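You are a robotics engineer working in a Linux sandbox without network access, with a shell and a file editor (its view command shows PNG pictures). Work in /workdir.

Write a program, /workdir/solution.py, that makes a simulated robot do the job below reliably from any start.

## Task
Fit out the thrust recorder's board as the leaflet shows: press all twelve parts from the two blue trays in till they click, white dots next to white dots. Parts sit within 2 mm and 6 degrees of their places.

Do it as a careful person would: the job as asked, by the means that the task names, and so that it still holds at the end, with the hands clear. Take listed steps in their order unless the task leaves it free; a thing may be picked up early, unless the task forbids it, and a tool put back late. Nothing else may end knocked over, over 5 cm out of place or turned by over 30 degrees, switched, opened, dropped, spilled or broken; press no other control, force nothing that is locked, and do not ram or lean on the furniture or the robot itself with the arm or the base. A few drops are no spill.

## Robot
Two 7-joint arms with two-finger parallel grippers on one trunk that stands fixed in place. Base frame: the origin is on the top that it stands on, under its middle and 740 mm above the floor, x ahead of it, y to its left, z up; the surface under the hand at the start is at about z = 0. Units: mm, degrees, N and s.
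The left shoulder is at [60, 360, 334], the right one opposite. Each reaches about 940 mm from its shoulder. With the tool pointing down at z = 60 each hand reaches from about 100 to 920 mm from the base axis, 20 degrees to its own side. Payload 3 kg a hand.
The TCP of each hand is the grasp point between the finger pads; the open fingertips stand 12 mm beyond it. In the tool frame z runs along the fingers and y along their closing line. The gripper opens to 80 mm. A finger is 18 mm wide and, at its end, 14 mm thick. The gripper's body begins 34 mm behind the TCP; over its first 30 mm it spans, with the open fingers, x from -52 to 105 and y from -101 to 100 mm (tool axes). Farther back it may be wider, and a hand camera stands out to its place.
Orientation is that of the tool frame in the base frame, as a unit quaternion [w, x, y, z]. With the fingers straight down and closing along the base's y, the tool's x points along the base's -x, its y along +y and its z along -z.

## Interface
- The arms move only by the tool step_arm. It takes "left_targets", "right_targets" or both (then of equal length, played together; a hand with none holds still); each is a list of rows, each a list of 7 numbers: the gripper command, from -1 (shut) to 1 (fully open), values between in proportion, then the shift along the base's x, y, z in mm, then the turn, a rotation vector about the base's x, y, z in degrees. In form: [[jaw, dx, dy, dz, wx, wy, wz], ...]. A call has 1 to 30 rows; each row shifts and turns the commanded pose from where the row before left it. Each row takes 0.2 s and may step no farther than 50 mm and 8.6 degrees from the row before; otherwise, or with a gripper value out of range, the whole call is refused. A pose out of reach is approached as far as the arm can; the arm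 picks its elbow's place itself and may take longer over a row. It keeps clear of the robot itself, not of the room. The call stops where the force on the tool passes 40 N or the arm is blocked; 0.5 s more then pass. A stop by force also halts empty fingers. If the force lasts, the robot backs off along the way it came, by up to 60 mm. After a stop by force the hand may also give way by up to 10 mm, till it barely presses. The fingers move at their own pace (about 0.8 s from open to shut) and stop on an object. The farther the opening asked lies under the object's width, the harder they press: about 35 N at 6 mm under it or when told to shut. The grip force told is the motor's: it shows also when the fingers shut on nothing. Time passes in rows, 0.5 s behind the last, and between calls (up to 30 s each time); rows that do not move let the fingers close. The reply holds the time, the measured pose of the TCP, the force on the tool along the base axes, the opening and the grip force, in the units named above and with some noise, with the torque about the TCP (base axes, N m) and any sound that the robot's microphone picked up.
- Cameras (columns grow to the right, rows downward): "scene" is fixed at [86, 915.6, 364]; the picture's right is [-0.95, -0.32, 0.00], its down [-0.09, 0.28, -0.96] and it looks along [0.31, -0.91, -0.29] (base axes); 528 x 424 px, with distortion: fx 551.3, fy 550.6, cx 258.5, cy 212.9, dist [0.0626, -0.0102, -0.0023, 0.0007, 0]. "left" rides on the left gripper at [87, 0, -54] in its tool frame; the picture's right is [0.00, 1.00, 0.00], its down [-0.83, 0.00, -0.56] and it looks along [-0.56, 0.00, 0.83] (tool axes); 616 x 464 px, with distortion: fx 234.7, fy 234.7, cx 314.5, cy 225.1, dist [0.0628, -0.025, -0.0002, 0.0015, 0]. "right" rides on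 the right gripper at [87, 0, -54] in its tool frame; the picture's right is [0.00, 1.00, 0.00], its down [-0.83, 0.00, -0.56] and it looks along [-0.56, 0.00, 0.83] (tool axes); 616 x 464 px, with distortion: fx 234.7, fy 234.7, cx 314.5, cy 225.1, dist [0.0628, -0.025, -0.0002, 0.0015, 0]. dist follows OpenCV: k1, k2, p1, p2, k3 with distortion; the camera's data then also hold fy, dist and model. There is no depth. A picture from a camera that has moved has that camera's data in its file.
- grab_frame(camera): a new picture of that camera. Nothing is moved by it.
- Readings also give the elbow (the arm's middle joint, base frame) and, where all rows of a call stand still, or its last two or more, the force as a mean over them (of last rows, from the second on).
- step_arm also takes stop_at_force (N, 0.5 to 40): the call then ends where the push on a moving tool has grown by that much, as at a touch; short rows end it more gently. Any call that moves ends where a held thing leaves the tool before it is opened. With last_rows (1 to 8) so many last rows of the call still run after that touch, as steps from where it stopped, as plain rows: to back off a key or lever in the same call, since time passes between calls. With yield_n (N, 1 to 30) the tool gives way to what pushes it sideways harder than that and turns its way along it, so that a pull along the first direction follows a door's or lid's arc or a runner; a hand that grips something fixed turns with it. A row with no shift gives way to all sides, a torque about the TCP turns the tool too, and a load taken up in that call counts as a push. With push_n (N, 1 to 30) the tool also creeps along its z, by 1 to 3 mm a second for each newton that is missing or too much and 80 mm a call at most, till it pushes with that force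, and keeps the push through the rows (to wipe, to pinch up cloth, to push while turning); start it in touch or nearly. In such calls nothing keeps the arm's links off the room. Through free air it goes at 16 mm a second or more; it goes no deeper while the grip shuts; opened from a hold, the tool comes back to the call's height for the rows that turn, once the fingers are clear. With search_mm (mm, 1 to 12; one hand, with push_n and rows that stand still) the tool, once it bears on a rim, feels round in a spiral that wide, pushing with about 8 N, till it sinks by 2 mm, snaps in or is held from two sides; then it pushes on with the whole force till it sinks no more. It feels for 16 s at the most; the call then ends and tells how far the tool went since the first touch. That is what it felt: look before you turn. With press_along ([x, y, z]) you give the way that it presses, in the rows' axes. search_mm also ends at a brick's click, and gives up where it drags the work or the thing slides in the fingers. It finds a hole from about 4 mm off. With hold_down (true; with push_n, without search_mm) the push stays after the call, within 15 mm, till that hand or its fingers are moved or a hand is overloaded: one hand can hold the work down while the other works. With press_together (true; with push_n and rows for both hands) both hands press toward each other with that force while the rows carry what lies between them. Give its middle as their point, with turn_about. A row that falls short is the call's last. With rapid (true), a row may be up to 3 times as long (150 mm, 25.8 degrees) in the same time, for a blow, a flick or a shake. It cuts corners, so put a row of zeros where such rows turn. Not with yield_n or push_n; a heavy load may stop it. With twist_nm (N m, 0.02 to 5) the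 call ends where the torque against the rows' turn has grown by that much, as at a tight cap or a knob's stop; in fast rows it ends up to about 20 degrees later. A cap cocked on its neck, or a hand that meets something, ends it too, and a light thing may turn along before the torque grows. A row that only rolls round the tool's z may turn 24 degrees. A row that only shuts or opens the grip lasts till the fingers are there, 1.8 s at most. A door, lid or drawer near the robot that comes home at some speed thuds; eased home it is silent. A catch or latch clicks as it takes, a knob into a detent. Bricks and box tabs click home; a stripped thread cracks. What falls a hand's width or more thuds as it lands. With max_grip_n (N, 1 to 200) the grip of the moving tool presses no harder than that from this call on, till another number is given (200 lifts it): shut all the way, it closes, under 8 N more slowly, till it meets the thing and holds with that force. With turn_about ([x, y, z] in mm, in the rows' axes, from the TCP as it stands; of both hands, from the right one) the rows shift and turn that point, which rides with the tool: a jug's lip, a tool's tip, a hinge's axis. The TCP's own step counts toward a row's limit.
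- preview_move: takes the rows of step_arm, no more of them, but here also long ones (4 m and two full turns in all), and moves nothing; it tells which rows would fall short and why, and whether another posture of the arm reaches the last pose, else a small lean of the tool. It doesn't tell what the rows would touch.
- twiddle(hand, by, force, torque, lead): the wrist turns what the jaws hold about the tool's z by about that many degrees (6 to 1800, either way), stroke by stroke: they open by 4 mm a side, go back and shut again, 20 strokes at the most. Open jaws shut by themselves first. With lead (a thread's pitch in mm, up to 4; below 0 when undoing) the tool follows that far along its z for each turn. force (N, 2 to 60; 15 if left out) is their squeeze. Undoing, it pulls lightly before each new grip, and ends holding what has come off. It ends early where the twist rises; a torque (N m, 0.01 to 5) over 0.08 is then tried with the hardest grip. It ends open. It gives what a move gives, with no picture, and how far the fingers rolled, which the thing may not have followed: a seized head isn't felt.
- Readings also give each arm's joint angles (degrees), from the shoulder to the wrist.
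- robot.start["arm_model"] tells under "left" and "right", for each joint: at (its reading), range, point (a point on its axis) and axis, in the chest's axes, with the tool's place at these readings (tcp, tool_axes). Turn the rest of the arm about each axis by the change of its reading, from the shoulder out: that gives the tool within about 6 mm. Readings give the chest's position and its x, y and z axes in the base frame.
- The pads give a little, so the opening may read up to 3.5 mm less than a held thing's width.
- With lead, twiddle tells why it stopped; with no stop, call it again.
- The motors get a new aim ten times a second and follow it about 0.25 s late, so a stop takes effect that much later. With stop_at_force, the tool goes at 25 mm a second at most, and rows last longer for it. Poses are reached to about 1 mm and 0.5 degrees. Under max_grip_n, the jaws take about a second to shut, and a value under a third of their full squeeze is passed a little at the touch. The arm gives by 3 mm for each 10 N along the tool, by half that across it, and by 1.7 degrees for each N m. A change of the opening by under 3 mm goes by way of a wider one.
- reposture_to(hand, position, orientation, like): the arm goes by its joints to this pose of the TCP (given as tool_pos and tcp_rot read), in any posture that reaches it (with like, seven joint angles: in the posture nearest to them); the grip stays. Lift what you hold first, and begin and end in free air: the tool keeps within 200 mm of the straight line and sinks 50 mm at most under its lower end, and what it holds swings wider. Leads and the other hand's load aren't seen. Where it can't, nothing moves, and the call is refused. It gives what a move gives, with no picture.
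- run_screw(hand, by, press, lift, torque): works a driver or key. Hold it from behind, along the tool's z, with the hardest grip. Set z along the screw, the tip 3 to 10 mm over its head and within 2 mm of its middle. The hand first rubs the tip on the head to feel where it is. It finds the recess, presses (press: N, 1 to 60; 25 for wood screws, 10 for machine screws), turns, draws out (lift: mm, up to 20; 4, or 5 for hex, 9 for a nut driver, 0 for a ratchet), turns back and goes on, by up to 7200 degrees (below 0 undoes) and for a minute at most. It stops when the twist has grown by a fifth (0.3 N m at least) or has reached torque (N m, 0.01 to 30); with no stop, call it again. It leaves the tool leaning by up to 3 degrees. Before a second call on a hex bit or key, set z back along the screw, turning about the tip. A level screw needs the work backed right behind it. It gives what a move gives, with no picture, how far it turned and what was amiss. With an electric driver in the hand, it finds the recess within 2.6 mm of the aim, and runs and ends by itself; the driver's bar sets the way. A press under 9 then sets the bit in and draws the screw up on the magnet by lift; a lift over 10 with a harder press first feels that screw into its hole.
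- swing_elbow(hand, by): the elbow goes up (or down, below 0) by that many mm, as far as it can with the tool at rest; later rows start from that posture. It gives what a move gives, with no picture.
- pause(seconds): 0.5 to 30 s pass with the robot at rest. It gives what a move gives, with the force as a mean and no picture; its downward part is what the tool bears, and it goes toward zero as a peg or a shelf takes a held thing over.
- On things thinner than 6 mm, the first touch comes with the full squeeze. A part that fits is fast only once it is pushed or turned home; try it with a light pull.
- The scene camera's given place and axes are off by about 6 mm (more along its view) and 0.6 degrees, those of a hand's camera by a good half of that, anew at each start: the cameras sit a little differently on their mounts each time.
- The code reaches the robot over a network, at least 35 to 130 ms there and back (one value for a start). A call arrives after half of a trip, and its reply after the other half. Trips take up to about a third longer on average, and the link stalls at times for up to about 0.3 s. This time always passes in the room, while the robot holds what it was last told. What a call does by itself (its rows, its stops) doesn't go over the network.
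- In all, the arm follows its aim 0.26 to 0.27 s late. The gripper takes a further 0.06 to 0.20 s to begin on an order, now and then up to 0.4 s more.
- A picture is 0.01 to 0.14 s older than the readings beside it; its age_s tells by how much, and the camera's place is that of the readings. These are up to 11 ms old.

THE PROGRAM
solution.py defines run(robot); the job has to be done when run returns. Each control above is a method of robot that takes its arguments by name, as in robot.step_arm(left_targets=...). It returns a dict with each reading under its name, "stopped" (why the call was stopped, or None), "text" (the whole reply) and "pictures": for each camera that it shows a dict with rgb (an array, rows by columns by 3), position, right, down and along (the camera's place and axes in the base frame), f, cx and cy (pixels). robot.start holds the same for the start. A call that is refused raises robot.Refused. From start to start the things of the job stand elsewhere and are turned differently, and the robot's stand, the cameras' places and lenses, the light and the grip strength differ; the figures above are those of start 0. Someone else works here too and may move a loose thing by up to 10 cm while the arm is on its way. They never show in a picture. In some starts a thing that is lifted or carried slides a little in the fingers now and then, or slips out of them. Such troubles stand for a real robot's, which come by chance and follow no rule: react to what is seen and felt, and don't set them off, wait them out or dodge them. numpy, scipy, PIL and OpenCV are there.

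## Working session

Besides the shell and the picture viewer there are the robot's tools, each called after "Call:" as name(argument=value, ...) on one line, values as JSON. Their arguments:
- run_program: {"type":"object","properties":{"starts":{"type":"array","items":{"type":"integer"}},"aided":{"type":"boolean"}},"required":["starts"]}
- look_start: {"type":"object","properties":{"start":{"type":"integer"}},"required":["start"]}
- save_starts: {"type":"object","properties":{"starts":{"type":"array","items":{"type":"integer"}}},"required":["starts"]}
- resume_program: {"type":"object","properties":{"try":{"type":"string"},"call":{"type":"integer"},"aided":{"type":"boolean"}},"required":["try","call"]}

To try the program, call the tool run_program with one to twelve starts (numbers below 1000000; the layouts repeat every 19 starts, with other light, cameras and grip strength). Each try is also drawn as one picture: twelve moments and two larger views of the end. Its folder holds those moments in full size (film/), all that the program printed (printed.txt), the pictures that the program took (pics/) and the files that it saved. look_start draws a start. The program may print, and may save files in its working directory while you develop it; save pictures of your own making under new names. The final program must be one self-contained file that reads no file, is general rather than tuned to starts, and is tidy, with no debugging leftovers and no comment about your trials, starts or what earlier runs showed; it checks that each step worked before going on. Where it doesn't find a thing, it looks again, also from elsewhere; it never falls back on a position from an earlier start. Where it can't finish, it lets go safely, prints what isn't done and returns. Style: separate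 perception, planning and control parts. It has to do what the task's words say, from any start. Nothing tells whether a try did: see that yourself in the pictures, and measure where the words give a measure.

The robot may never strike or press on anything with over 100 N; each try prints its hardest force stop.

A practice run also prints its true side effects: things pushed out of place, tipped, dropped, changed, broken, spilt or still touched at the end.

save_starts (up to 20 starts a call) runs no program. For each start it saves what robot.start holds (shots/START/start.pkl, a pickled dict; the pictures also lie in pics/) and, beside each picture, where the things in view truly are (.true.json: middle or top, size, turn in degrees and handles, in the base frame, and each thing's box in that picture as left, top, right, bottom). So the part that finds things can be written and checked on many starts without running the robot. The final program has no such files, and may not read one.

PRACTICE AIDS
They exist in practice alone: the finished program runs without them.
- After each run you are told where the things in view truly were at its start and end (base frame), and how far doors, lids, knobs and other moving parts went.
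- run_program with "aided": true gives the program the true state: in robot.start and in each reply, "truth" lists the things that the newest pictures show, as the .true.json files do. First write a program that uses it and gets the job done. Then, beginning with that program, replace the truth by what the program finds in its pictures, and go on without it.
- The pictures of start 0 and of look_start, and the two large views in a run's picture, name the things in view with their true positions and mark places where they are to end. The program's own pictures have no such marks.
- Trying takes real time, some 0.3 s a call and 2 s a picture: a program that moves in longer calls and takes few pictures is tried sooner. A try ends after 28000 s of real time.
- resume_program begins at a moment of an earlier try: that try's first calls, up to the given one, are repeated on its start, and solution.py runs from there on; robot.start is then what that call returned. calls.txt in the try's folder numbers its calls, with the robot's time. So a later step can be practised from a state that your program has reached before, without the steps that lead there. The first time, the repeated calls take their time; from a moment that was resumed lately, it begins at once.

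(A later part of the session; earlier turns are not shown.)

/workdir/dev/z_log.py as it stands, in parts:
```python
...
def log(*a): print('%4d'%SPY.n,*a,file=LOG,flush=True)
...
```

```bash
cd /workdir; for s in 143 136; do echo == $s; sed -n '/===== /,$p' runs/025_start$s/log.txt | grep -v "search_board\|note_all\|^      \|follow_board True\|heard: snap\|lift_free True \[[-0-9. ]\{3,6\}\]" | cut -c1-190 ; done
```

```text
== 143
 130 ===== FUSE t=173 cpu=65
 138 recognise 1v fuse [ 215.7 -193.5   17.4] y134 up[-1. -0.  0.] low7.9 s3.6 m0.14 TRUE d[-0.3  0.5  8.4] dyaw 124 tilt 88 
 141 recognise 2v fuse [ 217.  -193.8    8.8] y-97 up[-1.  0.  0.] low-0.7 s3.2 m0.25 TRUE d[ 1.   0.2 -0.2] dyaw -107 tilt 88 
 141 recognise 2v terminal plug [ 233.7 -229.9    5.9] y-146 up[ 0. -1.  0.] low0.1 s3.1 m0.23 TRUE d[ 0.7  0.1 -0.1] dyaw 0 tilt 90 
 147 pick left [ 214.3 -194.3   19. ] y-170 t0 in part [-9.5  0.  11.4] open 13 cost 0.0
 148 refit 3v [-0.2  0.1 -0.2  0.1] s2.0 TRUE d[0.8 0.3 0.3] dyaw -120 tilt 88 
 154 ease_in short -0.7 off [0.7 0.9 0.7] F [-0.4  0.3 -0.5] 
 156 grip w 4.3/5.0 F [-0.2 -0.4 -1. ] 
 165 fit_grip [-0.   0.2 -0.5  0.1 -0.1 -1. ] marks [0, 0] TRUE d[ 0.4  0.1 -0.6] dyaw 161 tilt 88 
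 167    stop row 7 (left hand): TOUCH
 169 put_down [ 229. -100.   10.] 
 169 ===== FUSE t=246 cpu=76
 176 recognise 1v fuse [228.6 -99.9  11.1] y-50 up[-1.  0.  0.] low1.6 s4.1 m0.23 TRUE d[-0.4  0.1  2.1] dyaw -144 tilt 88 
 183 recognise 2v fuse [228.8 -99.9   9.7] y-75 up[-1.  0.  0.] low0.2 s2.6 m0.22 TRUE d[-0.2  0.1  0.7] dyaw -169 tilt 88 
 190 drag left [ 229.  -102.6   31.3] y-120 t0 [28.  0.  0.]
 191 refit 3v [-0.1  0.  -0.2  0.3] s1.9 TRUE d[-0.2  0.2  0.6] dyaw 180 tilt 88 
 197    stop row 4 (left hand): TOUCH
 198 ease_in short 3.7 off [-0.8  0.6 -3.7] F [-0.7 -0.5  0.7] 
 208 rub 31.8/1/0 31.8/0/1 31.7/3/1 32.2/2/0 31.8/0/1 30.8/-1/1 30.5/1/1 30.0/1/0 29.1/0/1 28.1/-0/1 
 247 ===== FUSE t=333 cpu=102
 251 recognise 1v fuse [238.3 -99.8   6. ] y6 up[-0.  1.  0.] low3.5 s4.6 m0.39 TRUE d[0.3 0.2 4. ] dyaw 0 tilt 87 
 254 recognise 2v fuse [238.2 -99.6   2.4] y6 up[-0.  1.  0.] low-0.1 s2.6 m0.45 TRUE d[0.2 0.4 0.4] dyaw 0 tilt 87 
 264 pick left [237.3 -92.4  13.1] y-84 t0 in part [ 0.  10.4  1.3] open 27 cost 0.0
 265 refit 1v [ 0.4  0.2 -0.   0.1] s4.1 TRUE d[0.5 0.6 0.7] dyaw 1 tilt 87 
 271 ease_in short -0.7 off [-1.6 -0.3  0.7] F [-1.1  2.   3.2] 
 273 grip w 17.0/19.0 F [-0.2  1.   3.1] 
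 276 hand_over [400.   0. 140.] [400.  -16.9 156.9] y90 t45
 282 fit_grip [-0.   0.3 -0.5  0.1 -0.2  0.1] marks [0, 0] TRUE d[ 0.1  0.1 -1.4] dyaw -0 tilt 42 
 292 fit_offered [-0.3 -0.8 -0.6 -2.6  0.3 -0. ] facing 0 dot 0 TRUE d[-0.2  0.5  0.6] dyaw -0 tilt 42 
 298 ease_in short 0.4 off [ 0.1  0.2 -0.4] F [-0.2 -0.9  1.4] 
 300 grip w 18.0/19.0 F [ 0.8 -1.6  1. ] 
 310 fit_grip [-0.   0.1  0.4 -0.   0.1 -0. ] marks [0, 0] TRUE d[-1.1  0.4 -0. ] dyaw 0 tilt 0 
 327 press True h-1.3 [439.  -76.5  45.2] y3 t0 6.4/0 5.3/-0 4.2/0 3.9/2 2.5/4 2.5/4 2.2/7 1.9/10 0.7/9 -1.0/8 -1.3/11 -1.3/5 side [-0.2  0.5] F [ 0. -4.] 
 330 refit 1v [-1.1  0.2 -0.   0. ] s3.0 TRUE d[-0.7 -0.3  0.8] dyaw 0 tilt 2 
 330 ===== MOTOR t=464 cpu=111
 336 recognise 1v amplifier [ 387.1 -353.8   13.3] y147 up[-0. -0.  1.] low7.9 s4.9 m0.16 TRUE d[0.1 0.2 4.3] dyaw 0 tilt 0 
 339 recognise 2v amplifier [ 387.3 -353.8    9.6] y147 up[-0. -0.  1.] low4.3 s5.2 m0.16 TRUE d[0.3 0.2 0.6] dyaw 0 tilt 0 (4s)
 345 recognise 1v amplifier [256.4  25.7   7.5] y-88 up[0. 0. 1.] low2.1 s5.5 m0.15 TRUE d[ 0.4 -0.3  2.5] dyaw -0 tilt 0 
 349 recognise 2v amplifier [256.5  25.6   5.4] y-89 up[ 0. -0.  1.] low0.0 s4.0 m0.15 TRUE d[ 0.5 -0.4  0.4] dyaw -1 tilt 0 
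 355 recognise 1v terminal plug [274.8 239.5  11.7] y96 up[-0. -1.  0.] low5.9 s5.3 m0.25 TRUE d[-0.2  0.5  1.7] dyaw -0 tilt 90 
 362 recognise 2v terminal plug [274.9 239.3  10.2] y95 up[-0. -1. -0.] low4.4 s3.3 m0.26 TRUE d[-0.1  0.3  0.2] dyaw -1 tilt 90 
 369 pick right [282.3 240.   17. ] y-175 t0 in part [ 0.  -6.9  2.5] open 29 cost 0.0
 370 refit 3v [-0.1 -0.   0.2 -0. ] s4.8 TRUE d[-0.2  0.3  0.3] dyaw -1 tilt 90 
 373 ease_in short 0.2 off [-0.9 -0.7 -0.2] F [-0.2  0.5 -0.4] 
 375 grip w 20.0/21.0 F [ 0.4 -0.6  0.3] 
 378 hand_over [400.   0. 140.] [400.   17.7 157.7] y-90 t45
 384 fit_grip [-0.   0.  -0.3 -0.1  0.1 -0.9] marks [1111, 0] TRUE d[-0.5  0.4 -0.6] dyaw -0 tilt 45 
 393 fit_offered [ 0.2 -0.6  0.4 -1.4  0.8  0.8] facing 0 dot 474 TRUE d[ 0.8 -0.5  0.1] dyaw 1 tilt 45 
 400 ease_in short 0.3 off [ 0.6  0.5 -0.3] F [-0.7 -0.5  2.1] 
 402 grip w 20.1/21.0 F [-1.7 -0.1 -0.5] 
 412 fit_grip [-0.   0.1 -0.   0.   0.2  0.4] marks [-164, -1120] TRUE d[-0.8  0.   0.2] dyaw 1 tilt 2 
 433 press False h-0.6 [396.5 -82.9  45.3] y-176 t0 6.3/-0 5.2/0 4.5/2 4.5/3 4.4/4 4.2/8 4.3/9 4.3/10 -0.6/6 -0.5/8 -0.6/11 -0.5/13 -0.6/16 -0.6/18 -0.6/20 -0.5/10 side [2.1 3.2] F [-1. -2.]
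 434 is_held_down False [ 4.8 -0.9  2.6] 
 438 fit_grip [-0.1  0.1  0.   0.   0.2  0.2] marks [-152, -1132] TRUE d[-1.8  0.3  0.3] dyaw 0 tilt 1 
 441 CAPPED
 441 END t=621 cpu=142
== 136
 129 ===== BUZZER t=169 cpu=64
 133 recognise 1v knob [ 265.7 -394.    17.7] y21 up[-0.  0.  1.] low10.4 s4.6 m0.92 TRUE d[-0.3 -0.   5.7] dyaw 179 tilt 0 
 136 recognise 2v knob [ 266.3 -394.    10.2] y5 up[-0. -0.  1.] low2.9 s3.5 m0.94 TRUE d[ 0.3  0.  -1.8] dyaw 163 tilt 0 (5s)
 136 recognise 2v fuse [ 268.3 -439.6    9.4] y53 up[-0. -0.  1.] low0.8 s4.5 m0.26 TRUE d[0.3 0.4 0.4] dyaw 180 tilt 0 
 146 recognise 1v buzzer [412.  235.3  13.1] y136 up[-0. -0.  1.] low5.6 s5.6 m0.18 TRUE d[0.  0.3 1.1] dyaw 0 tilt 0 
 149 recognise 2v buzzer [412.  235.2  11.8] y136 up[-0. -0.  1.] low4.3 s4.8 m0.13 TRUE d[ 0.   0.2 -0.2] dyaw 0 tilt 0 
 149 recognise 2v processor [394.9 180.7  10.3] y169 up[-0.  0.  1.] low3.9 s5.1 m0.38 TRUE d[-0.1 -0.3  0.3] dyaw -1 tilt 0 (4s)
 155 pick left [409.  235.2  22.8] y-179 t0 in part [ 2.1  2.1 18.5] open 22 cost 0.8
 156 refit 3v [ 0.2 -0.1 -0.4  0.7] s4.4 TRUE d[ 0.2  0.2 -0.6] dyaw 1 tilt 0 
 158 ease_in short -0.4 off [ 0.1 -0.1  0.4] F [-0.2 -0.2 -0.7] 
 160 grip w 12.8/14.0 F [-0.2  0.7  0.4] 
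 162 lift_free True [0.] w 12.8 
 169 buzzer_spin 0 TRUE d[ 0.4 -0.   0.9] dyaw 2 tilt 1 
 169 fit_grip [-0.   0.1 -0.9  0.1 -0.2 -0.2] marks [462, 56] TRUE d[-0.3  0.3 -0.9] dyaw 2 tilt 1 
 181 press True h0.8 [295.5 -73.4  37. ] y-51 t0 6.5/-2 5.1/-1 4.2/1 3.4/1 1.8/2 1.6/4 0.8/1 0.8/5 0.8/5 side [-0.1  0. ] F [ 0. -1.] 
 184 buzzer_spin -13 TRUE d[-0.2 -0.1  0.3] dyaw 13 tilt 0 
 184 ===== BUZZER t=280 cpu=95
 187 pick left [293.8 -71.1  38.3] y-22 t0 in part [ 0.   0.  18.5] open 22 cost 0.2
 188 refit 2v [ 0.1 -0.5 -0.1 -0.6] s0.7 TRUE d[-0.  -0.6  0.2] dyaw -0 tilt 0 
 191 ease_in short 0.4 off [ 0.9 -0.7 -0.4] F [ 0.2 -0.4 -0.8] 
 193 grip w 12.7/14.0 F [ 0.   2.6 -0.1] 
 194    heard: pop
 199 buzzer_spin 0 TRUE d[0.2 0.6 0.7] dyaw -0 tilt 0 
 199 fit_grip [-0.   0.4 -0.2 -0.   0.1 -0.8] marks [440, -13] TRUE d[-0.1  0.6 -0.7] dyaw -0 tilt 0 
 213 press True h0.1 [292.9 -71.5  38.5] y-9 t0 6.4/-0 5.3/1 4.4/-0 3.3/-0 1.7/-1 1.2/1 0.1/1 0.1/4 0.1/2 side [-0.4  0.1] F [1. 3.] 
 216 buzzer_spin 0 TRUE d[-0.6 -0.2  0.3] dyaw 0 tilt 0 
 216 refit 1v [-0.2 -0.2  0.  -1.1] s0.1 TRUE d[-0.8 -0.4  0.3] dyaw -1 tilt 0 
 221 make_safe done 
 221 ===== INSPECT
 233 refit 1v [ 0.5 -0.1 -0.   1.6] s0.9 TRUE d[-0.2 -0.2  0.3] dyaw 2 tilt 0 
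 259 press False h0.3 [293.4 -71.1  46.7] y-84 t0 6.8/0 5.1/-0 4.2/0 3.1/-0 1.7/-0 0.5/-0 0.4/3 0.4/6 0.4/8 0.4/10 0.3/12 0.3/16 0.3/18 0.3/23 0.4/7 side [-0.6 -0.5] F [ 6. -5.] 
 260 push_home (False, np.float64(0.2657116516399185)) 
 260 inspect done (7s)
 295 ===== FUSE t=407 cpu=122
 300 recognise 1v fuse [ 268.5 -439.5   10.1] y53 up[ 0. -0.  1.] low1.5 s4.9 m0.32 TRUE d[0.5 0.5 1.1] dyaw -180 tilt 0 
 303 recognise 2v fuse [ 268.5 -439.5    8.2] y53 up[ 0. -0.  1.] low-0.4 s2.9 m0.33 TRUE d[ 0.5  0.5 -0.8] dyaw 180 tilt 0 
 303 recognise 2v knob [ 266.2 -394.5   11.9] y3 up[0. 0. 1.] low4.6 s0.7 m0.93 TRUE d[ 0.2 -0.5 -0.1] dyaw 161 tilt 0 (5s)
 312 pick left [ 265.1 -444.    21.6] y-127 t22 in part [-5.6  0.  21.5] open 13 cost 4.1
 313 refit 1v [-0.1 -0.1 -0.  -0.1] s3.1 TRUE d[ 0.4  0.4 -0.3] dyaw 180 tilt 0 
 319 ease_in short 0.8 off [ 0.4  0.8 -1. ] F [ 0.5 -0.1 -0.6] 
 321 grip w 4.4/5.0 F [ 0.2 -0.4  0.1] 
 328    REFUSED reposture_to it found no way there; nothing moved
 330    REFUSED reposture_to it found no way there; nothing moved
 335 fit_grip [ 0.1  0.3  0.2 -0.   0.1  0.2] marks [0, 0] TRUE d[0.5 0.4 0.2] dyaw -180 tilt 2 
 337    stop row 7 (left hand): TOUCH
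 339 put_down [310. 141.  13.] 
 339 ===== FUSE t=489 cpu=135
 344 recognise 1v fuse [311.5 140.4   5.2] y-83 up[0. 1. 0.] low2.7 s3.4 m0.45 TRUE d[ 0.5 -0.6 -0.8] dyaw 1 tilt 87 
 351 recognise 2v fuse [311.5 140.6   6.5] y-83 up[ 0.  1. -0.] low4.0 s3.4 m0.42 TRUE d[ 0.5 -0.4  0.5] dyaw 1 tilt 87 
 357 pick left [318.7 141.4  17.2] y-173 t0 in part [ 0.  10.4  1.3] open 27 cost 0.0
 358 refit 3v [ 0.1  0.  -0.4  0. ] s3.9 TRUE d[ 0.6 -0.4  0.4] dyaw 1 tilt 87 
 365 ease_in short -0.5 off [-0.1  0.4  0.5] F [0.4 0.4 0.7] 
 367 grip w 17.0/19.0 F [0.  0.1 1.5] 
 370 hand_over [400.   0. 140.] [400.  -16.9 156.9] y90 t45
 377 fit_grip [-0.   0.5 -0.6  0.1 -0.2  0.5] marks [0, 0] TRUE d[ 0.2  0.7 -1.4] dyaw -1 tilt 41 
 387 fit_offered [-0.3  0.2 -0.5 -2.  -0.5  0.1] facing 0 dot 0 TRUE d[0.3 0.6 0.5] dyaw -0 tilt 41 
 393 ease_in short -0.9 off [ 0.6 -0.   0.9] F [ 1.1 -1.5  0.8] 
 395 grip w 18.4/19.0 F [ 0.  -1.2  0.1] 
 402    REFUSED reposture_to it found no way there; nothing moved
 407 fit_grip [-0.   0.2 -0.2 -0.  -0.  -0.3] marks [0, 0] TRUE d[-0.9  0.2  0.2] dyaw 0 tilt 1 
 421 press True h-0.8 [ 388.6 -137.2   43. ] y6 t0 6.0/-0 5.2/2 4.9/0 3.6/2 3.3/4 2.6/6 1.8/7 0.4/7 -0.8/7 -0.8/2 side [-0.1 -0.3] F [-1. -0.] 
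 424 refit 1v [ 0.4 -0.5  0.  -1.2] s2.3 TRUE d[-0.4 -0.5  0.7] dyaw -1 tilt 1 
 424 ===== INSPECT
 437 refit 1v [ 0.5  0.7 -0.   2.2] s0.6 TRUE d[-0.2  0.3  0.4] dyaw 3 tilt 0 
 437 refit 1v [ 0.4 -0.1 -0.  -0.5] s3.4 TRUE d[-0.4 -0.4  0.3] dyaw -0 tilt 1 
 437 inspect done (6s)
 440 CAPPED
 440 END t=621 cpu=150
```

```bash
cd /workdir; for s in 135 147 145; do echo == $s; sed -n '/===== /,$p' runs/025_start$s/log.txt | grep -v "search_board\|note_all\|^      \|follow_board True\|heard: snap\|lift_free True \[[-0-9. ]\{3,6\}\]\|recognise 1v" | cut -c1-170 ; done
```

```text
== 135
 139 ===== CURRENT t=196 cpu=68
 145 pick left [ 237.2 -232.3   18. ] y-176 t0 in part [ 0.   3.  17.7] open 34 cost 1.2
 146 refit 3v [-0.   0.2  0.1  0. ] s2.6 TRUE d[0.2 0.1 0.6] dyaw -0 tilt 0 
 148 ease_in short -0.2 off [ 0.3 -0.1  0.2] F [-0.4  0.6 -0.2] 
 150 grip w 24.7/26.0 F [0.2 0.1 0.4] 
 159 fit_grip [ 0.   0.  -0.1 -0.   0.1 -0.2] marks [434, 95] TRUE d[-0.3 -0.2 -0.6] dyaw -0 tilt 0 
 175 press True h0.2 [400.6 -18.1  37.4] y-1 t0 6.9/1 6.2/2 5.2/2 4.5/3 4.3/3 3.3/6 3.1/7 2.8/8 0.2/8 0.2/10 0.2/5 side [ 0.1 -0.5] F [ 2. -0.] 
 178 refit 1v [-0.2 -1.  -0.  -0.9] s1.8 TRUE d[-0.3 -0.   0.2] dyaw -1 tilt 0 
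 178 ===== FUSE t=252 cpu=72
 190 swing [  73.   -1.  -35.  161.   -1.   20. -140.] off [-18.   0.  18.  -0.   1.   0.  -1.] 
 193 recognise 2v fuse [ 364.9 -180.4    7.2] y140 up[0. 1. 0.] low4.7 s2.6 m0.35 TRUE d[-0.1 -0.4  1.2] dyaw 0 tilt 87 
 193 recognise 2v amplifier [ 308.3 -190.1   10.4] y138 up[-0. -0.  1.] low5.0 s4.3 m0.13 TRUE d[ 0.3 -0.1  1.4] dyaw 0 tilt 0 (5s)
 199 pick right [ 376.7 -190.3   20.1] y-40 t45 in part [-15.4  13.2   8.6] open 23 cost 10.7
 200 refit 3v [-0.  -0.1  0.1 -0.1] s4.2 TRUE d[-0.1 -0.6  1. ] dyaw 0 tilt 87 
 206 ease_in short -0.9 off [ 0.1 -0.2  1.3] F [ 0.8  0.1 -0.2] 
 209 !!! SETBACK in grip the right hand did not get a proper hold of the fuse
 215 make_safe done 
 249 ===== FUSE t=340 cpu=102
 262 recognise 2v fuse [ 356.6 -184.5    6.9] y133 up[-0.  1.  0.] low4.4 s3.0 m0.35 TRUE d[-0.4 -0.5  0.9] dyaw -0 tilt 87 
 262 recognise 2v amplifier [ 308.1 -190.1   10.2] y138 up[-0. -0.  1.] low4.9 s4.1 m0.15 TRUE d[ 0.1 -0.1  1.2] dyaw -0 tilt 0 (5s)
 269 pick right [ 351.3 -189.4   17.2] y43 t0 in part [ 0.  10.4  1.3] open 25 cost 0.7
 270 refit 3v [ 0.1 -0.1 -0.  -0.1] s4.2 TRUE d[-0.3 -0.6  0.8] dyaw -0 tilt 87 
 273 ease_in short 0.3 off [-0.3 -0.2 -0.3] F [-0.7 -0.3  0.4] 
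 275 grip w 17.0/19.0 F [ 0.3 -0.6 -0.3] 
 278 hand_over [400.   0. 140.] [400.   16.9 156.9] y-90 t45
 285 fit_grip [ 0.  -0.3 -0.2 -0.  -0.2  0.2] marks [0, 0] TRUE d[ 0.1 -0.6 -0.5] dyaw -0 tilt 42 
 295 fit_offered [-0.5  1.6 -0.   2.   0.5 -0.4] facing 0 dot 0 TRUE d[0.2 0.9 0.5] dyaw -1 tilt 42 
 298 ease_in short -0.8 off [-0.1 -0.5  0.8] F [-0.3  0.5 -0.9] 
 300 grip w 17.9/19.0 F [ 0.2 -0.7  1.9] 
 310 fit_grip [-0.   0.1  1.2 -0.   0.1  0.1] marks [0, 0] TRUE d[-0.7  0.6  0.4] dyaw -0 tilt 1 
 326 press True h-0.7 [396.8 -64.   44.7] y-181 t0 6.8/0 5.9/1 4.8/2 3.9/3 3.5/5 2.6/6 2.3/7 1.6/8 0.1/7 -0.7/9 -0.7/4 side [-0.1  0.9] F [-1. -2.] 
 329 refit 1v [ 0.1 -0.7 -0.   1.8] s3.2 TRUE d[0.3 0.1 0.5] dyaw -178 tilt 1 
 329 ===== INSPECT
 342 refit 1v [ 0.8 -0.5  0.   0.4] s2.7 TRUE d[0.3 0.2 0.1] dyaw 1 tilt 0 
 342 refit 1v [-0.4 -0.5  0.   1. ] s3.2 TRUE d[-0.5  0.2  0.4] dyaw -179 tilt 1 
 342 inspect done (7s)
 347 END t=489 cpu=123
== 147
 128 ===== BUZZER t=167 cpu=65
 135 recognise 2v knob [221.4 -15.    6.5] y4 up[-0.  0.  1.] low-0.8 s3.2 m0.73 TRUE d[ 0.4 -0.  -1.5] dyaw 139 tilt 0 (4s)
 135 recognise 2v relay [179.1   2.   10.6] y-34 up[-0. -0.  1.] low0.4 s4.8 m0.09 TRUE d[ 0.1 -0.   0.6] dyaw -1 tilt 0 
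 146 recognise 2v buzzer [197.6 374.2   7.7] y178 up[0. 0. 1.] low0.2 s4.8 m0.13 TRUE d[-0.4  0.2 -0.3] dyaw 1 tilt 0 (5s)
 153 pick right [203.8 375.6  21.3] y-167 t22 in part [-6.2 -1.6 21. ] open 22 cost 2.7
 154 refit 3v [ 0.1  0.  -0.2  1. ] s3.9 TRUE d[-0.3  0.2 -0.5] dyaw 2 tilt 0 
 157 ease_in short -0.6 off [ 0.1 -0.1  0.6] F [-0.7  1.2  0.6] 
 159 grip w 12.3/14.0 F [ 0.  -0.2  0.3] 
 168 buzzer_spin 6 TRUE d[-0.3 -0.8  0.7] dyaw 0 tilt 0 
 168 fit_grip [-0.2  0.2 -0.4 -2.4  0.  -6.1] marks [174, 60] TRUE d[ 0.3  0.4 -0.9] dyaw 6 tilt 0 
 170    stop row 7 (right hand): TOUCH
 172 put_down [251.  60.   8.] 
 172 ===== BUZZER t=269 cpu=103
 178 recognise 2v buzzer [250.2  60.7   7.2] y90 up[-0.  0.  1.] low-0.2 s4.3 m0.18 TRUE d[ 0.2  0.7 -0.8] dyaw 0 tilt 0 (5s)
 178 recognise 2v clock module [201.  102.3   7.1] y-2 up[ 0. -0.  1.] low0.8 s2.4 m0.20 TRUE d[0.  0.3 1.1] dyaw -0 tilt 0 
 181 pick right [250.2  60.7  18.6] y-195 t0 in part [ 0.   0.  18.5] open 22 cost 0.2
 182 refit 3v [ 0.  -0.1 -0.1 -0.4] s4.2 TRUE d[ 0.2  0.6 -0.5] dyaw -0 tilt 0 
 184 ease_in short -0.1 off [ 0.6 -0.4  0.1] F [ 0.2  0.  -0.5] 
 186 grip w 12.7/14.0 F [ 0.4 -0.2  0.4] 
 192    stop ght hand): the held thing left the tool
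 192 !!! SETBACK in swing the buzzer slipped out of the right hand
 198 make_safe done 
 231 ===== BUZZER t=341 cpu=136
 238 recognise 2v knob [221.6 -15.4   7.7] y1 up[-0.  0.  1.] low0.4 s3.1 m0.62 TRUE d[ 0.6 -0.4 -0.3] dyaw 136 tilt 0 
 238 recognise 2v relay [179.4   1.8  11.1] y-33 up[-0. -0.  1.] low0.9 s5.4 m0.09 TRUE d[ 0.4 -0.2  1.1] dyaw -0 tilt 0 
 244 recognise 2v buzzer [249.4  60.5   6.1] y85 up[ 0.  -0.6  0.8] low-0.1 s4.0 m0.08 TRUE d[ 0.4 -0.5  0.1] dyaw 3 tilt 37 (4s)
 244 recognise 2v clock module [201.1 102.1   6.3] y-3 up[-0. -0.  1.] low0.0 s4.9 m0.20 TRUE d[0.1 0.1 0.3] dyaw -1 tilt 0 
 250 pick left [243.3  61.1  17.6] y-185 t25 in part [-0.  -1.9 20.1] open 22 cost 1.6
 251 refit 3v [-0.1  0.2  0.2 -0.4] s3.8 TRUE d[ 0.3 -0.2  0.5] dyaw 2 tilt 37 
 253 ease_in short 0.4 off [ 0.1  0.3 -0.3] F [-0.8  0.1  0.7] 
 255 grip w 12.5/14.0 F [-0.1  0.4  1.5] 
 264 buzzer_spin -11 TRUE d[0.  0.1 0.4] dyaw 6 tilt 2 
 264 fit_grip [ 0.1  0.1  0.3  2.3  0.2 11. ] marks [267, -44] TRUE d[-0.1  0.1 -0.4] dyaw -5 tilt 2 
 267 buzzer_spin 0 TRUE d[0.5 0.1 0.3] dyaw -5 tilt 2 
 267 fit_grip [-0.  -0.2 -0.1  0.   0.1  0.1] marks [280, -18] TRUE d[-0.6 -0.1 -0.2] dyaw -5 tilt 2 
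 278 press True h0.5 [318.8  95.4  40.5] y23 t12 7.4/-1 5.8/1 4.4/1 3.6/1 2.4/1 1.4/2 0.5/6 0.5/8 0.5/1 side [-0.3  0. ] F [-2.  1.] 
 281 buzzer_spin 19 TRUE d[-0.2  0.1  0.2] dyaw -17 tilt 0 
 281 ===== BUZZER t=434 cpu=162
 283 swing [ 14.  -1.  31. 161.   2.  20. -13.] off [ 23.   0. -23.  -0.  -1.   0.   1.] 
 285 pick left [320.8  96.1  38.3] y-56 t0 in part [ 0.   0.  18.5] open 22 cost 0.1
 286 refit 2v [ 0.3 -0.   0.2 -0.5] s0.9 TRUE d[0.1 0.1 0.4] dyaw 1 tilt 0 
 288 ease_in short -0.3 off [-0.4 -0.4  0.3] F [-0.6  0.5 -0.8] 
 290 grip w 12.5/14.0 F [-0.7  3.2 -0.1] 
 291    heard: pop
 296 buzzer_spin 0 TRUE d[0.  0.2 0.1] dyaw 2 tilt 1 
 296 fit_grip [-0.   0.2 -0.3 -0.  -0.   0.5] marks [420, -16] TRUE d[ 0.2  0.  -0.1] dyaw 2 tilt 1 
 309 press True h0.4 [320.8  96.6  37.6] y-75 t0 6.7/0 5.8/-1 4.7/-0 3.2/-1 2.1/1 1.5/2 0.4/2 0.4/6 0.4/4 side [-0.1 -0.1] F [ 3. -0.] 
 312 buzzer_spin 0 TRUE d[0.  0.  0.3] dyaw 1 tilt 0 
 312 refit 1v [-0.4 -0.3 -0.  -0.1] s0.4 TRUE d[-0.4 -0.2  0.3] dyaw 1 tilt 0 
 317 make_safe done 
 317 ===== INSPECT
 328 refit 1v [-0.1 -0.1  0.   1.3] s0.9 TRUE d[-0.2  0.5  0.3] dyaw 2 tilt 0 
 332 swing [ 74.  -1. -30. 162.  -1.  20. -44.] off [-19.   0.  20.  -0.   1.   0.  -1.] 
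 349 press False h-0.1 [320.9  96.7  46.8] y-90 t0 7.0/0 5.9/-0 4.8/-0 3.3/0 2.5/0 1.1/0 0.2/3 0.2/6 0.2/9 0.1/13 0.1/13 0.1/17 -0.1/24 0.0/5 side [-0.2  1.5] F [ 5. -1.]
 350 push_home (False, np.float64(-0.0936463945082977)) 
 350 inspect done (7s)
 353 swing [ 30.   1.  -2. 129.  15.  81.  21.] off [ 14.   0. -14.  -0.   0.   0.  -0.] 
 392 recognise 2v clock module [201.  102.4   6.7] y-3 up[-0. -0.  1.] low0.4 s4.6 m0.26 TRUE d[0.  0.4 0.7] dyaw -1 tilt 0 
 392 recognise 2v processor [206.6 150.1  12.4] y-99 up[ 0. -0.  1.] low5.9 s4.0 m0.27 TRUE d[-0.4 -1.9  6.4] dyaw -0 tilt 0 
 402 pick left [200.8  97.5  18.3] y-93 t33 in part [-0.  -4.9 17.9] open 32 cost 2.8
 403 refit 1v [-0.1 -0.4 -0.   0.2] s5.3 TRUE d[-0.1  0.   0.6] dyaw -1 tilt 0 
 408 ease_in short -0.3 off [-0.4  0.5  0.1] F [0.  0.  0.2] 
 410 grip w 23.0/24.0 F [-0.3  0.1 -0.1] 
 413 ON EDGE
 416 fit_grip [ 0.  -0.8  0.   2.6 -0.1  2.9] marks [537, -103] TRUE d[-0.5 -0.7  0.5] dyaw -0 tilt 3 
 418    stop row 7 (left hand): TOUCH
 420 put_down [201. 102.   7.] 
 420 ===== CLOCK t=610 cpu=194
 430 CAPPED
 430 END t=622 cpu=195
== 145
 139 ===== CPU t=195 cpu=71
 146 pick left [338.  275.1  22. ] y41 t0 in part [-3.   0.  17.7] open 23 cost 2.1
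 147 refit 3v [-0.1  0.1 -0.1 -0. ] s5.2 TRUE d[0.2 0.2 0.6] dyaw -0 tilt 0 
 153 ease_in short -0.6 off [0.4 0.7 0.6] F [ 0.5 -0.2 -0.2] 
 155 grip w 18.0/19.0 F [0.6 0.3 0.2] 
 165 fit_grip [ 0.   0.3 -0.9  0.   0.   0. ] marks [594, -39] TRUE d[ 0.5 -0.3 -0.9] dyaw -0 tilt 0 
 178 press True h1.4 [375.3   9.5  36. ] y-87 t0 7.8/0 7.0/0 5.9/0 5.4/3 5.1/6 5.1/8 4.8/9 4.1/11 3.7/12 3.2/15 1.4/14 1.4/6 side [0.1 0.2] F [ 3. -2.] 
 181 refit 1v [-0.  -1.6  0.  -0.2] s4.5 TRUE d[-0.3 -0.8 -0.6] dyaw -0 tilt 3 
 181 ===== MENU t=256 cpu=74
 194 recognise 2v knob [ 136.7 -212.4    7. ] y-12 up[-0.  0.  1.] low-0.3 s2.4 m0.55 TRUE d[-0.3 -0.4 -1. ] dyaw -8 tilt 0 (4s)
 200 pick left [ 136.7 -212.4   14.9] y-147 t0 in part [ 0.   0.  14.6] open 25 cost 0.0
 201 refit 3v [-0.   0.  -0.3 -2.2] s3.3 TRUE d[-0.3 -0.4 -0.7] dyaw -10 tilt 0 
 207 ease_in short -1.2 off [-0.1  0.4  1.2] F [ 0.5 -0.6  1.1] 
 209 grip w 17.4/17.0 F [ 0.  -0.2  0.8] 
 213    pv left  1: the arm would meet the other arm; short by 24.0 mm and 0.0 degrees; no clear posture from here
 214    pv left  1: the arm would meet the other arm; short by 24.0 mm and 0.0 degrees; no clear posture from here
 222 fit_grip [-0.  -0.1 -1.2  0.   0.1 -0.2] marks [0, 0] TRUE d[-0.1 -0.5 -0.9] dyaw -10 tilt 1 
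 246 press True h-0.8 [337.3 -95.6  38.8] y-132 t0 12.0/-0 10.8/-1 10.1/0 10.1/1 10.1/-1 9.2/1 8.9/2 8.7/4 8.5/4 5.8/1 4.7/0 4.6/0 3.3/1 2.1/1 1.2/0 0.3/1 0.1/2 -0.8/2 -0
 249 ===== INSPECT
 262 refit 1v [ 0.4 -0.5 -0.  -0.4] s3.9 TRUE d[-0.   0.3 -0.7] dyaw -0 tilt 3 
 262 inspect done (7s)
 267 END t=379 cpu=100
```

```bash
cd /workdir/dev; cat > st_1.py <<'E'
import glob,re,collections,numpy as np,sys
np.set_printoptions(precision=2,suppress=True,linewidth=200)
D=collections.defaultdict(list); M=collections.defaultdict(list)
for f in sorted(glob.glob('/workdir/runs/02[0-9]*/log.txt')):
    lab=ctx=''; d=None; first=True
    for l in open(f):
        if '=====' in l: lab=l.split()[2]
        if ' pick l' in l or ' pick r' in l: ctx='pick'+('T' if ' t0 ' not in l and ' t1 ' not in l else ''); first=True
        if 'hand_over [' in l: ctx='giver'
        if 'fit_offered' in l: ctx='taker'; first=True
        m=re.search(r'fit_grip.*TRUE d\[([^\]]*)\] dyaw (\S+)',l)
        if m: d=np.array(m[1].split(),float)
        m=re.search(r' press (True|False) h(\S+) \[',l)
        if m and d is not None and first and lab!='INSPECT':
            k={'THRUST':'mod','TORQUE':'mod','CURRENT':'mod','CLOCK':'mod','CPU':'mod','DISPLAY':'mod','MOTOR':'plug','POWER':'plug'}.get(lab,lab)
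            D[k,ctx].append([*d,m[1]=='True']); first=False
for k,v in sorted(D.items()):
    v=np.array(v); print(k,len(v),'ok %d'%v[:,3].sum(),'mean',v[:,:3].mean(0),'sd',v[:,:3].std(0),'| fails x,y:',*[x[:2] for x in v if not x[3]])
E
python3 st_1.py
```

```text
('BUZZER', 'pick') 11 ok 11 mean [ 0.06  0.15 -0.57] sd [0.48 0.25 0.36] | fails x,y:
('BUZZER', 'pickT') 6 ok 6 mean [ 0.22 -0.03 -0.63] sd [0.42 0.46 0.29] | fails x,y:
('FUSE', 'pick') 4 ok 4 mean [-0.23  0.05 -0.23] sd [0.53 0.46 0.44] | fails x,y:
('FUSE', 'pickT') 5 ok 5 mean [-0.26  0.16 -0.16] sd [0.44 0.17 0.4 ] | fails x,y:
('FUSE', 'taker') 18 ok 14 mean [-1.27  0.04  0.1 ] sd [2.03 0.49 3.04] | fails x,y: [-4.6  0. ] [-3.9 -0.1] [-4.5  0.2] [-6.5  0.5]
('MENU', 'pick') 9 ok 9 mean [ 0.04  0.02 -0.59] sd [0.26 0.5  0.34] | fails x,y:
('RELAY', 'pick') 13 ok 13 mean [ 0.12  0.01 -0.48] sd [0.4  0.21 0.54] | fails x,y:
('RELAY', 'pickT') 1 ok 0 mean [-1.2  0.1  0.4] sd [0. 0. 0.] | fails x,y: [-1.2  0.1]
('mod', 'pick') 103 ok 100 mean [-0.11  0.12 -0.44] sd [0.4  0.37 0.4 ] | fails x,y: [-0.3 -0.1] [-0.2  0.6] [ 0.8 -0.4]
('mod', 'pickT') 17 ok 16 mean [-0.11  0.15 -0.58] sd [0.47 0.41 0.4 ] | fails x,y: [-0.7 -0.1]
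('plug', 'taker') 17 ok 16 mean [-0.05 -0.11 -0.37] sd [0.77 0.3  0.61] | fails x,y: [-0.8  0. ]
```

```bash
cd /workdir; for s in 146 142 139; do echo == $s; sed -n '/===== /,$p' runs/025_start$s/log.txt | grep -v "search_board\|note_all\|^      \|follow_board True\|heard: snap\|lift_free True \[[-0-9. ]\{3,6\}\]\|recognise 1v\|refit 1v" | cut -c1-150 ; done
```

```text
== 146
 128 ===== MOTOR t=163 cpu=63
 139 recognise 2v amplifier [ 328.1 -192.1    6.2] y1 up[ 0. -0.  1.] low0.8 s1.4 m0.19 TRUE d[ 0.1 -0.1  1.2] dyaw -0 tilt 0 
 149 recognise 2v amplifier [189.1 -50.5   5.8] y-97 up[-0. -0.  1.] low0.4 s3.2 m0.16 TRUE d[ 0.1 -0.5  0.8] dyaw -1 tilt 0 
 161 recognise 2v terminal plug [262.3 220.4  10.5] y67 up[-0. -1. -0.] low4.6 s4.7 m0.26 TRUE d[-0.7  0.4  0.5] dyaw -0 tilt 90 
 167 pick right [269.1 217.4  17.1] y-203 t0 in part [ 0.  -6.9  2.5] open 29 cost 0.0
 168 refit 3v [ 0.2  0.1 -0.  -0.1] s4.4 TRUE d[-0.5  0.5  0.1] dyaw -0 tilt 90 
 171 ease_in short -0.2 off [-0.1  0.7  0.2] F [ 0.4 -0.1  0. ] 
 173 grip w 20.1/21.0 F [ 0.3 -0.4  0.2] 
 175 lift_free True [0.] w 20.1 
 176 hand_over [400.   0. 140.] [400.   17.7 157.7] y-90 t45
 182 fit_grip [-0.  -0.2 -0.5 -0.1  0.1 -1.2] marks [1254, 0] TRUE d[-0.2  0.1 -0.4] dyaw 1 tilt 45 
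 192 fit_offered [ 0.2  1.   0.1 -0.3  0.7  1. ] facing 0 dot 539 TRUE d[0.1 0.9 0.5] dyaw 2 tilt 45 
 198 ease_in short -0.7 off [-0.   0.   0.7] F [-0.4  0.4  0. ] 
 200 grip w 20.2/21.0 F [-0.7  0.  -0.3] 
 210 fit_grip [-0.  -0.   0.5  0.1  0.2 -0. ] marks [-63, -890] TRUE d[ 0.4  0.3 -0.4] dyaw 1 tilt 1 
 225 press True h0.7 [ 327.3 -118.7   44.7] y-179 t0 6.8/-0 6.4/2 4.8/2 4.4/4 3.6/5 3.5/6 3.0/7 1.2/7 0.7/7 0.4/4 side [-0.3  1. ] F [1. 0.] 
 228 ===== POWER t=325 cpu=94
 242 recognise 2v terminal plug [ 207.4 -374.     7.9] y-177 up[ 0. -1. -0.] low2.1 s2.3 m0.28 TRUE d[ 0.4 -0.   1.9] dyaw 1 tilt 90 (4s)
 253 pick left [ 207.9 -376.6   22.9] y-177 t22 in part [ -0.4 -16.3  12.5] open 23 cost 6.6
 254 !!! SETBACK in confirm the terminal plug is not seen where it was
 260 make_safe done 
 294 ===== POWER t=402 cpu=122
 302    REFUSED reposture_to it found no way there; nothing moved
 309 recognise 2v amplifier [ 328.1 -192.1    5.5] y0 up[ 0. -0.  1.] low0.1 s2.4 m0.18 TRUE d[ 0.1 -0.1  0.5] dyaw -1 tilt 0 (4s)
 319 recognise 2v amplifier [189.1 -50.4   5.8] y-97 up[-0. -0.  1.] low0.5 s3.0 m0.15 TRUE d[ 0.1 -0.4  0.8] dyaw -1 tilt 0 
 337 recognise 2v None amplifier [ 207. -374.   11.] 
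 344 recognise 2v terminal plug [ 207.  -373.8    7.5] y-178 up[-0. -1.  0.] low1.7 s3.7 m0.29 TRUE d[-0.   0.2  1.5] dyaw 0 tilt 90 
 350 pick left [ 209.  -376.3   21.8] y-178 t12 in part [ -1.9 -15.4  12.5] open 23 cost 5.0
 351 refit 3v [ 0.1  0.2 -0.   0. ] s0.4 TRUE d[0.1 0.4 0.4] dyaw 0 tilt 90 
 357 ease_in short -0.1 off [-0.8  0.9  0.3] F [-0.4 -0.8 -0.4] 
 359 grip w 13.7/15.0 F [0.1 0.6 0.4] 
 368 fit_grip [-0.   0.5 -0.2 -0.2  0.1 -0.5] marks [1039, 0] TRUE d[ 0.6  0.4 -0.3] dyaw 1 tilt 89 
 370    stop row 7 (left hand): TOUCH
 372 put_down [210.  20.   7.] 
 372 ===== POWER t=540 cpu=153
 379 swing [  68.   -1.   -3.  160.   33.   23. -115.] off [-24.  -0.  24.  -0.   0.  -0.  -0.] 
 382 recognise 2v terminal plug [210.1  19.6   6.6] y-89 up[-0. -1. -0.] low0.8 s2.7 m0.30 TRUE d[ 0.1 -0.4  0.6] dyaw -0 tilt 90 
 393 pick right [202.7  19.5  13.1] y1 t0 in part [ 0.  -6.9  2.5] open 29 cost 0.0
 399 ease_in short 0.2 off [-0.5  0.2 -0.2] F [ 0.2 -0.4  0.3] 
 401 grip w 20.0/21.0 F [-0.1 -0.9  0.2] 
 404 hand_over [400.   0. 140.] [400.   17.7 157.7] y-90 t45
 407    REFUSED reposture_to it found no way there; nothing moved
 412 fit_grip [-0.  -0.1 -0.7 -0.1  0.1 -1.2] marks [1375, 0] TRUE d[ 0.  -0.2 -0.6] dyaw 1 tilt 45 
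 422 fit_offered [ 0.3  0.6  0.2 -0.2  0.9  0.5] facing 0 dot 592 TRUE d[0.5 0.2 0.5] dyaw 2 tilt 45 
 425 ease_in short -0.4 off [ 0.1 -0.9  0.4] F [ 0.  -0.3 -0.8] 
 427 grip w 20.0/21.0 F [-0.7  0.   0.5] 
 437 CAPPED
 437 END t=621 cpu=159
== 142
 130 ===== FUSE t=175 cpu=62
 147 recognise 2v fuse [ 195.1 -254.9    8.9] y165 up[0. 0. 1.] low0.3 s2.8 m0.30 TRUE d[ 0.1  0.1 -0.1] dyaw 179 tilt 0 
 153 pick left [ 194.1 -254.6   28.6] y-195 t33 in part [ 1.1  0.  28.4] open 13 cost 6.2
 154 refit 3v [-0.  -0.   0.  -0.1] s-0.3 TRUE d[ 0.1  0.  -0.2] dyaw 179 tilt 0 
 154 !!! SETBACK in confirm the fuse is not seen where it was
 160 make_safe done 
 193 ===== FUSE t=259 cpu=87
 208 recognise 2v fuse [ 195.1 -254.8    8.9] y164 up[0. 0. 1.] low0.3 s3.0 m0.28 TRUE d[ 0.1  0.2 -0.1] dyaw 178 tilt 0 
 214 pick left [ 194.  -254.5   25.9] y-16 t33 in part [ 1.1 -0.  25.7] open 13 cost 5.2
 215 refit 3v [ 0.  -0.   0.   0.8] s4.4 TRUE d[ 0.1  0.1 -0.1] dyaw 179 tilt 0 
 221 ease_in short 0.4 off [ 0.7 -0.4  0. ] F [ 0.  -0.3  0.1] 
 223 grip w 4.4/5.0 F [-0.1 -0.2  0.3] 
 232 fit_grip [ 0.1  0.  -0.2 -0.1  0.   0.2] marks [0, 0] TRUE d[ 0.7 -0.1 -0.3] dyaw 179 tilt 1 
 234    stop row 8 (left hand): TOUCH
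 236 put_down [210.  19.   9.] 
 236 ===== FUSE t=335 cpu=95
 242 recognise 2v fuse [209.7  19.4   8.2] y133 up[-0.  0.  1.] low-0.4 s3.8 m0.36 TRUE d[-0.3  0.4 -0.8] dyaw -180 tilt 0 
 242 recognise 2v current module [166.8 -28.2   6.7] y2 up[-0. -0.  1.] low0.3 s4.1 m0.43 TRUE d[-0.2 -0.2  0.7] dyaw 0 tilt 0 
 245 pick left [209.7  19.4  19. ] y-47 t0 in part [ 0.  0. 19.] open 13 cost 0.0
 246 refit 3v [ 0.   0.2 -0.2 -0.3] s3.6 TRUE d[-0.3  0.6 -0.6] dyaw 180 tilt 0 
 249 ease_in short -0.2 off [-0.1 -0.2  0.2] F [-0.3 -0.3  0.4] 
 251 grip w 4.0/5.0 F [ 0.5 -0.3 -0.2] 
 260 fit_grip [-0.  -0.2 -0.4  0.1  0.2  0.7] marks [0, 0] TRUE d[-0.7 -0.7  0.2] dyaw 179 tilt 1 
 276 press True h-0.4 [365.2 -23.   38.5] y-92 t0 7.0/0 6.2/1 5.3/1 4.9/2 4.1/4 3.9/5 2.6/5 2.4/8 1.5/9 -0.1/7 -0.4/10 -0.4/6 side [-0.8  0.4] F [ 1. 
 279 ===== MENU t=393 cpu=106
 288 recognise 2v knob [ 312.5 -172.4   11.4] y-9 up[ 0. -0.  1.] low4.1 s2.0 m0.90 TRUE d[ 0.5 -0.4 -0.6] dyaw 158 tilt 0 
 294 pick left [ 312.5 -172.4   18.8] y-114 t0 in part [ 0.   0.  14.6] open 25 cost 0.0
 295 refit 3v [-0.1  0.2 -0.3 -0.5] s2.1 TRUE d[ 0.3 -0.2 -0.8] dyaw 158 tilt 0 
 300 ease_in short 0.4 off [ 0.4 -1.2 -0.4] F [-0.2 -1.1 -0.6] 
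 302 grip w 17.2/17.0 F [ 0.4 -0.1  0.2] 
 311 fit_grip [ 0.  -0.1 -1.3  0.   0.1 -0. ] marks [0, 0] TRUE d[-0.3 -0.2 -0.1] dyaw 158 tilt 0 
 333 press True h-0.8 [279.1  17.6  39.9] y-108 t0 12.3/0 11.2/1 11.2/1 10.3/1 9.3/0 8.0/-1 8.0/0 6.4/-0 6.4/-0 5.4/-0 4.5/-0 3.5/-0 2.9/1 1.9/0 0.9/-
 336 ===== INSPECT
 349 inspect done (7s)
 354 END t=496 cpu=127
== 139
 173 ===== FUSE t=211 cpu=66
 189 recognise 2v fuse [ 230.4 -296.1    6.3] y124 up[-0.  1. -0.] low3.8 s3.5 m0.35 TRUE d[-0.6 -0.1  0.3] dyaw 0 tilt 87 
 193 pick left [ 237.6 -291.2   17.3] y-146 t0 in part [ 0.  10.4 17.4] open 27 cost 2.0
 194 refit 3v [-0.   0.1 -0.4 -0.1] s3.4 TRUE d[-0.7 -0.   0.6] dyaw -0 tilt 87 
 197 ease_in short -0.4 off [-0.4  0.9  0.4] F [-0.4 -0.5  1.1] 
 199 grip w 17.9/19.0 F [ 0.3 -0.2  1.9] 
 208 fit_grip [-0.  -0.1 -0.4  0.   0.1  0. ] marks [0, 0] TRUE d[-0.8 -0.4 -0.2] dyaw -0 tilt 87 
 210    stop row 7 (left hand): TOUCH
 212 put_down [289. -60.   3.] 
 212 ===== FUSE t=276 cpu=73
 218 recognise 2v fuse [289.8 -59.5   3.1] y173 up[-0.  1.  0.] low0.6 s2.2 m0.46 TRUE d[-0.2  0.5  1.1] dyaw -0 tilt 87 
 228 pick right [288.8 -66.7  13.6] y83 t0 in part [ 0.  10.4  1.3] open 27 cost 0.0
 232 ease_in short 0.1 off [-0.8 -0.3 -0.1] F [-0.4 -1.  -0.4] 
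 234 grip w 17.2/19.0 F [-0.6 -1.1  0.6] 
 237 hand_over [350.   0. 140.] [350.   16.9 156.9] y-90 t45
 240 fit_grip [-0.  -0.3 -0.1 -0.  -0.1 -0.1] marks [0, 0] TRUE d[ 0.8 -0.  -0.7] dyaw 0 tilt 42 
 250 fit_offered [-0.2  2.1 -0.1  2.5  0.1  0.1] facing 0 dot 0 TRUE d[-0.1  0.7  0.1] dyaw 0 tilt 42 
 253 ease_in short -0.1 off [-0.9  0.6  0.1] F [ 0.   0.2 -0.1] 
 255 grip w 17.8/19.0 F [-0.9  0.1  0.6] 
 265 fit_grip [-0.  -0.2  0.   0.   0.1  0.2] marks [0, 0] TRUE d[-0.1 -0.6 -0.6] dyaw -0 tilt 1 
 280 press True h-0.5 [209.7 -42.1  44. ] y-187 t0 6.8/-1 5.0/2 4.5/2 3.8/5 2.8/6 2.5/8 2.3/9 -0.3/7 -0.5/9 -0.5/3 side [-0.3 -0.2] F [-1.  1.] 
 283 ===== INSPECT
 283 try_travel NO left [431.9  33.  246.6] y0 t34 
 293 inspect done (5s)
 298 END t=385 cpu=88
```

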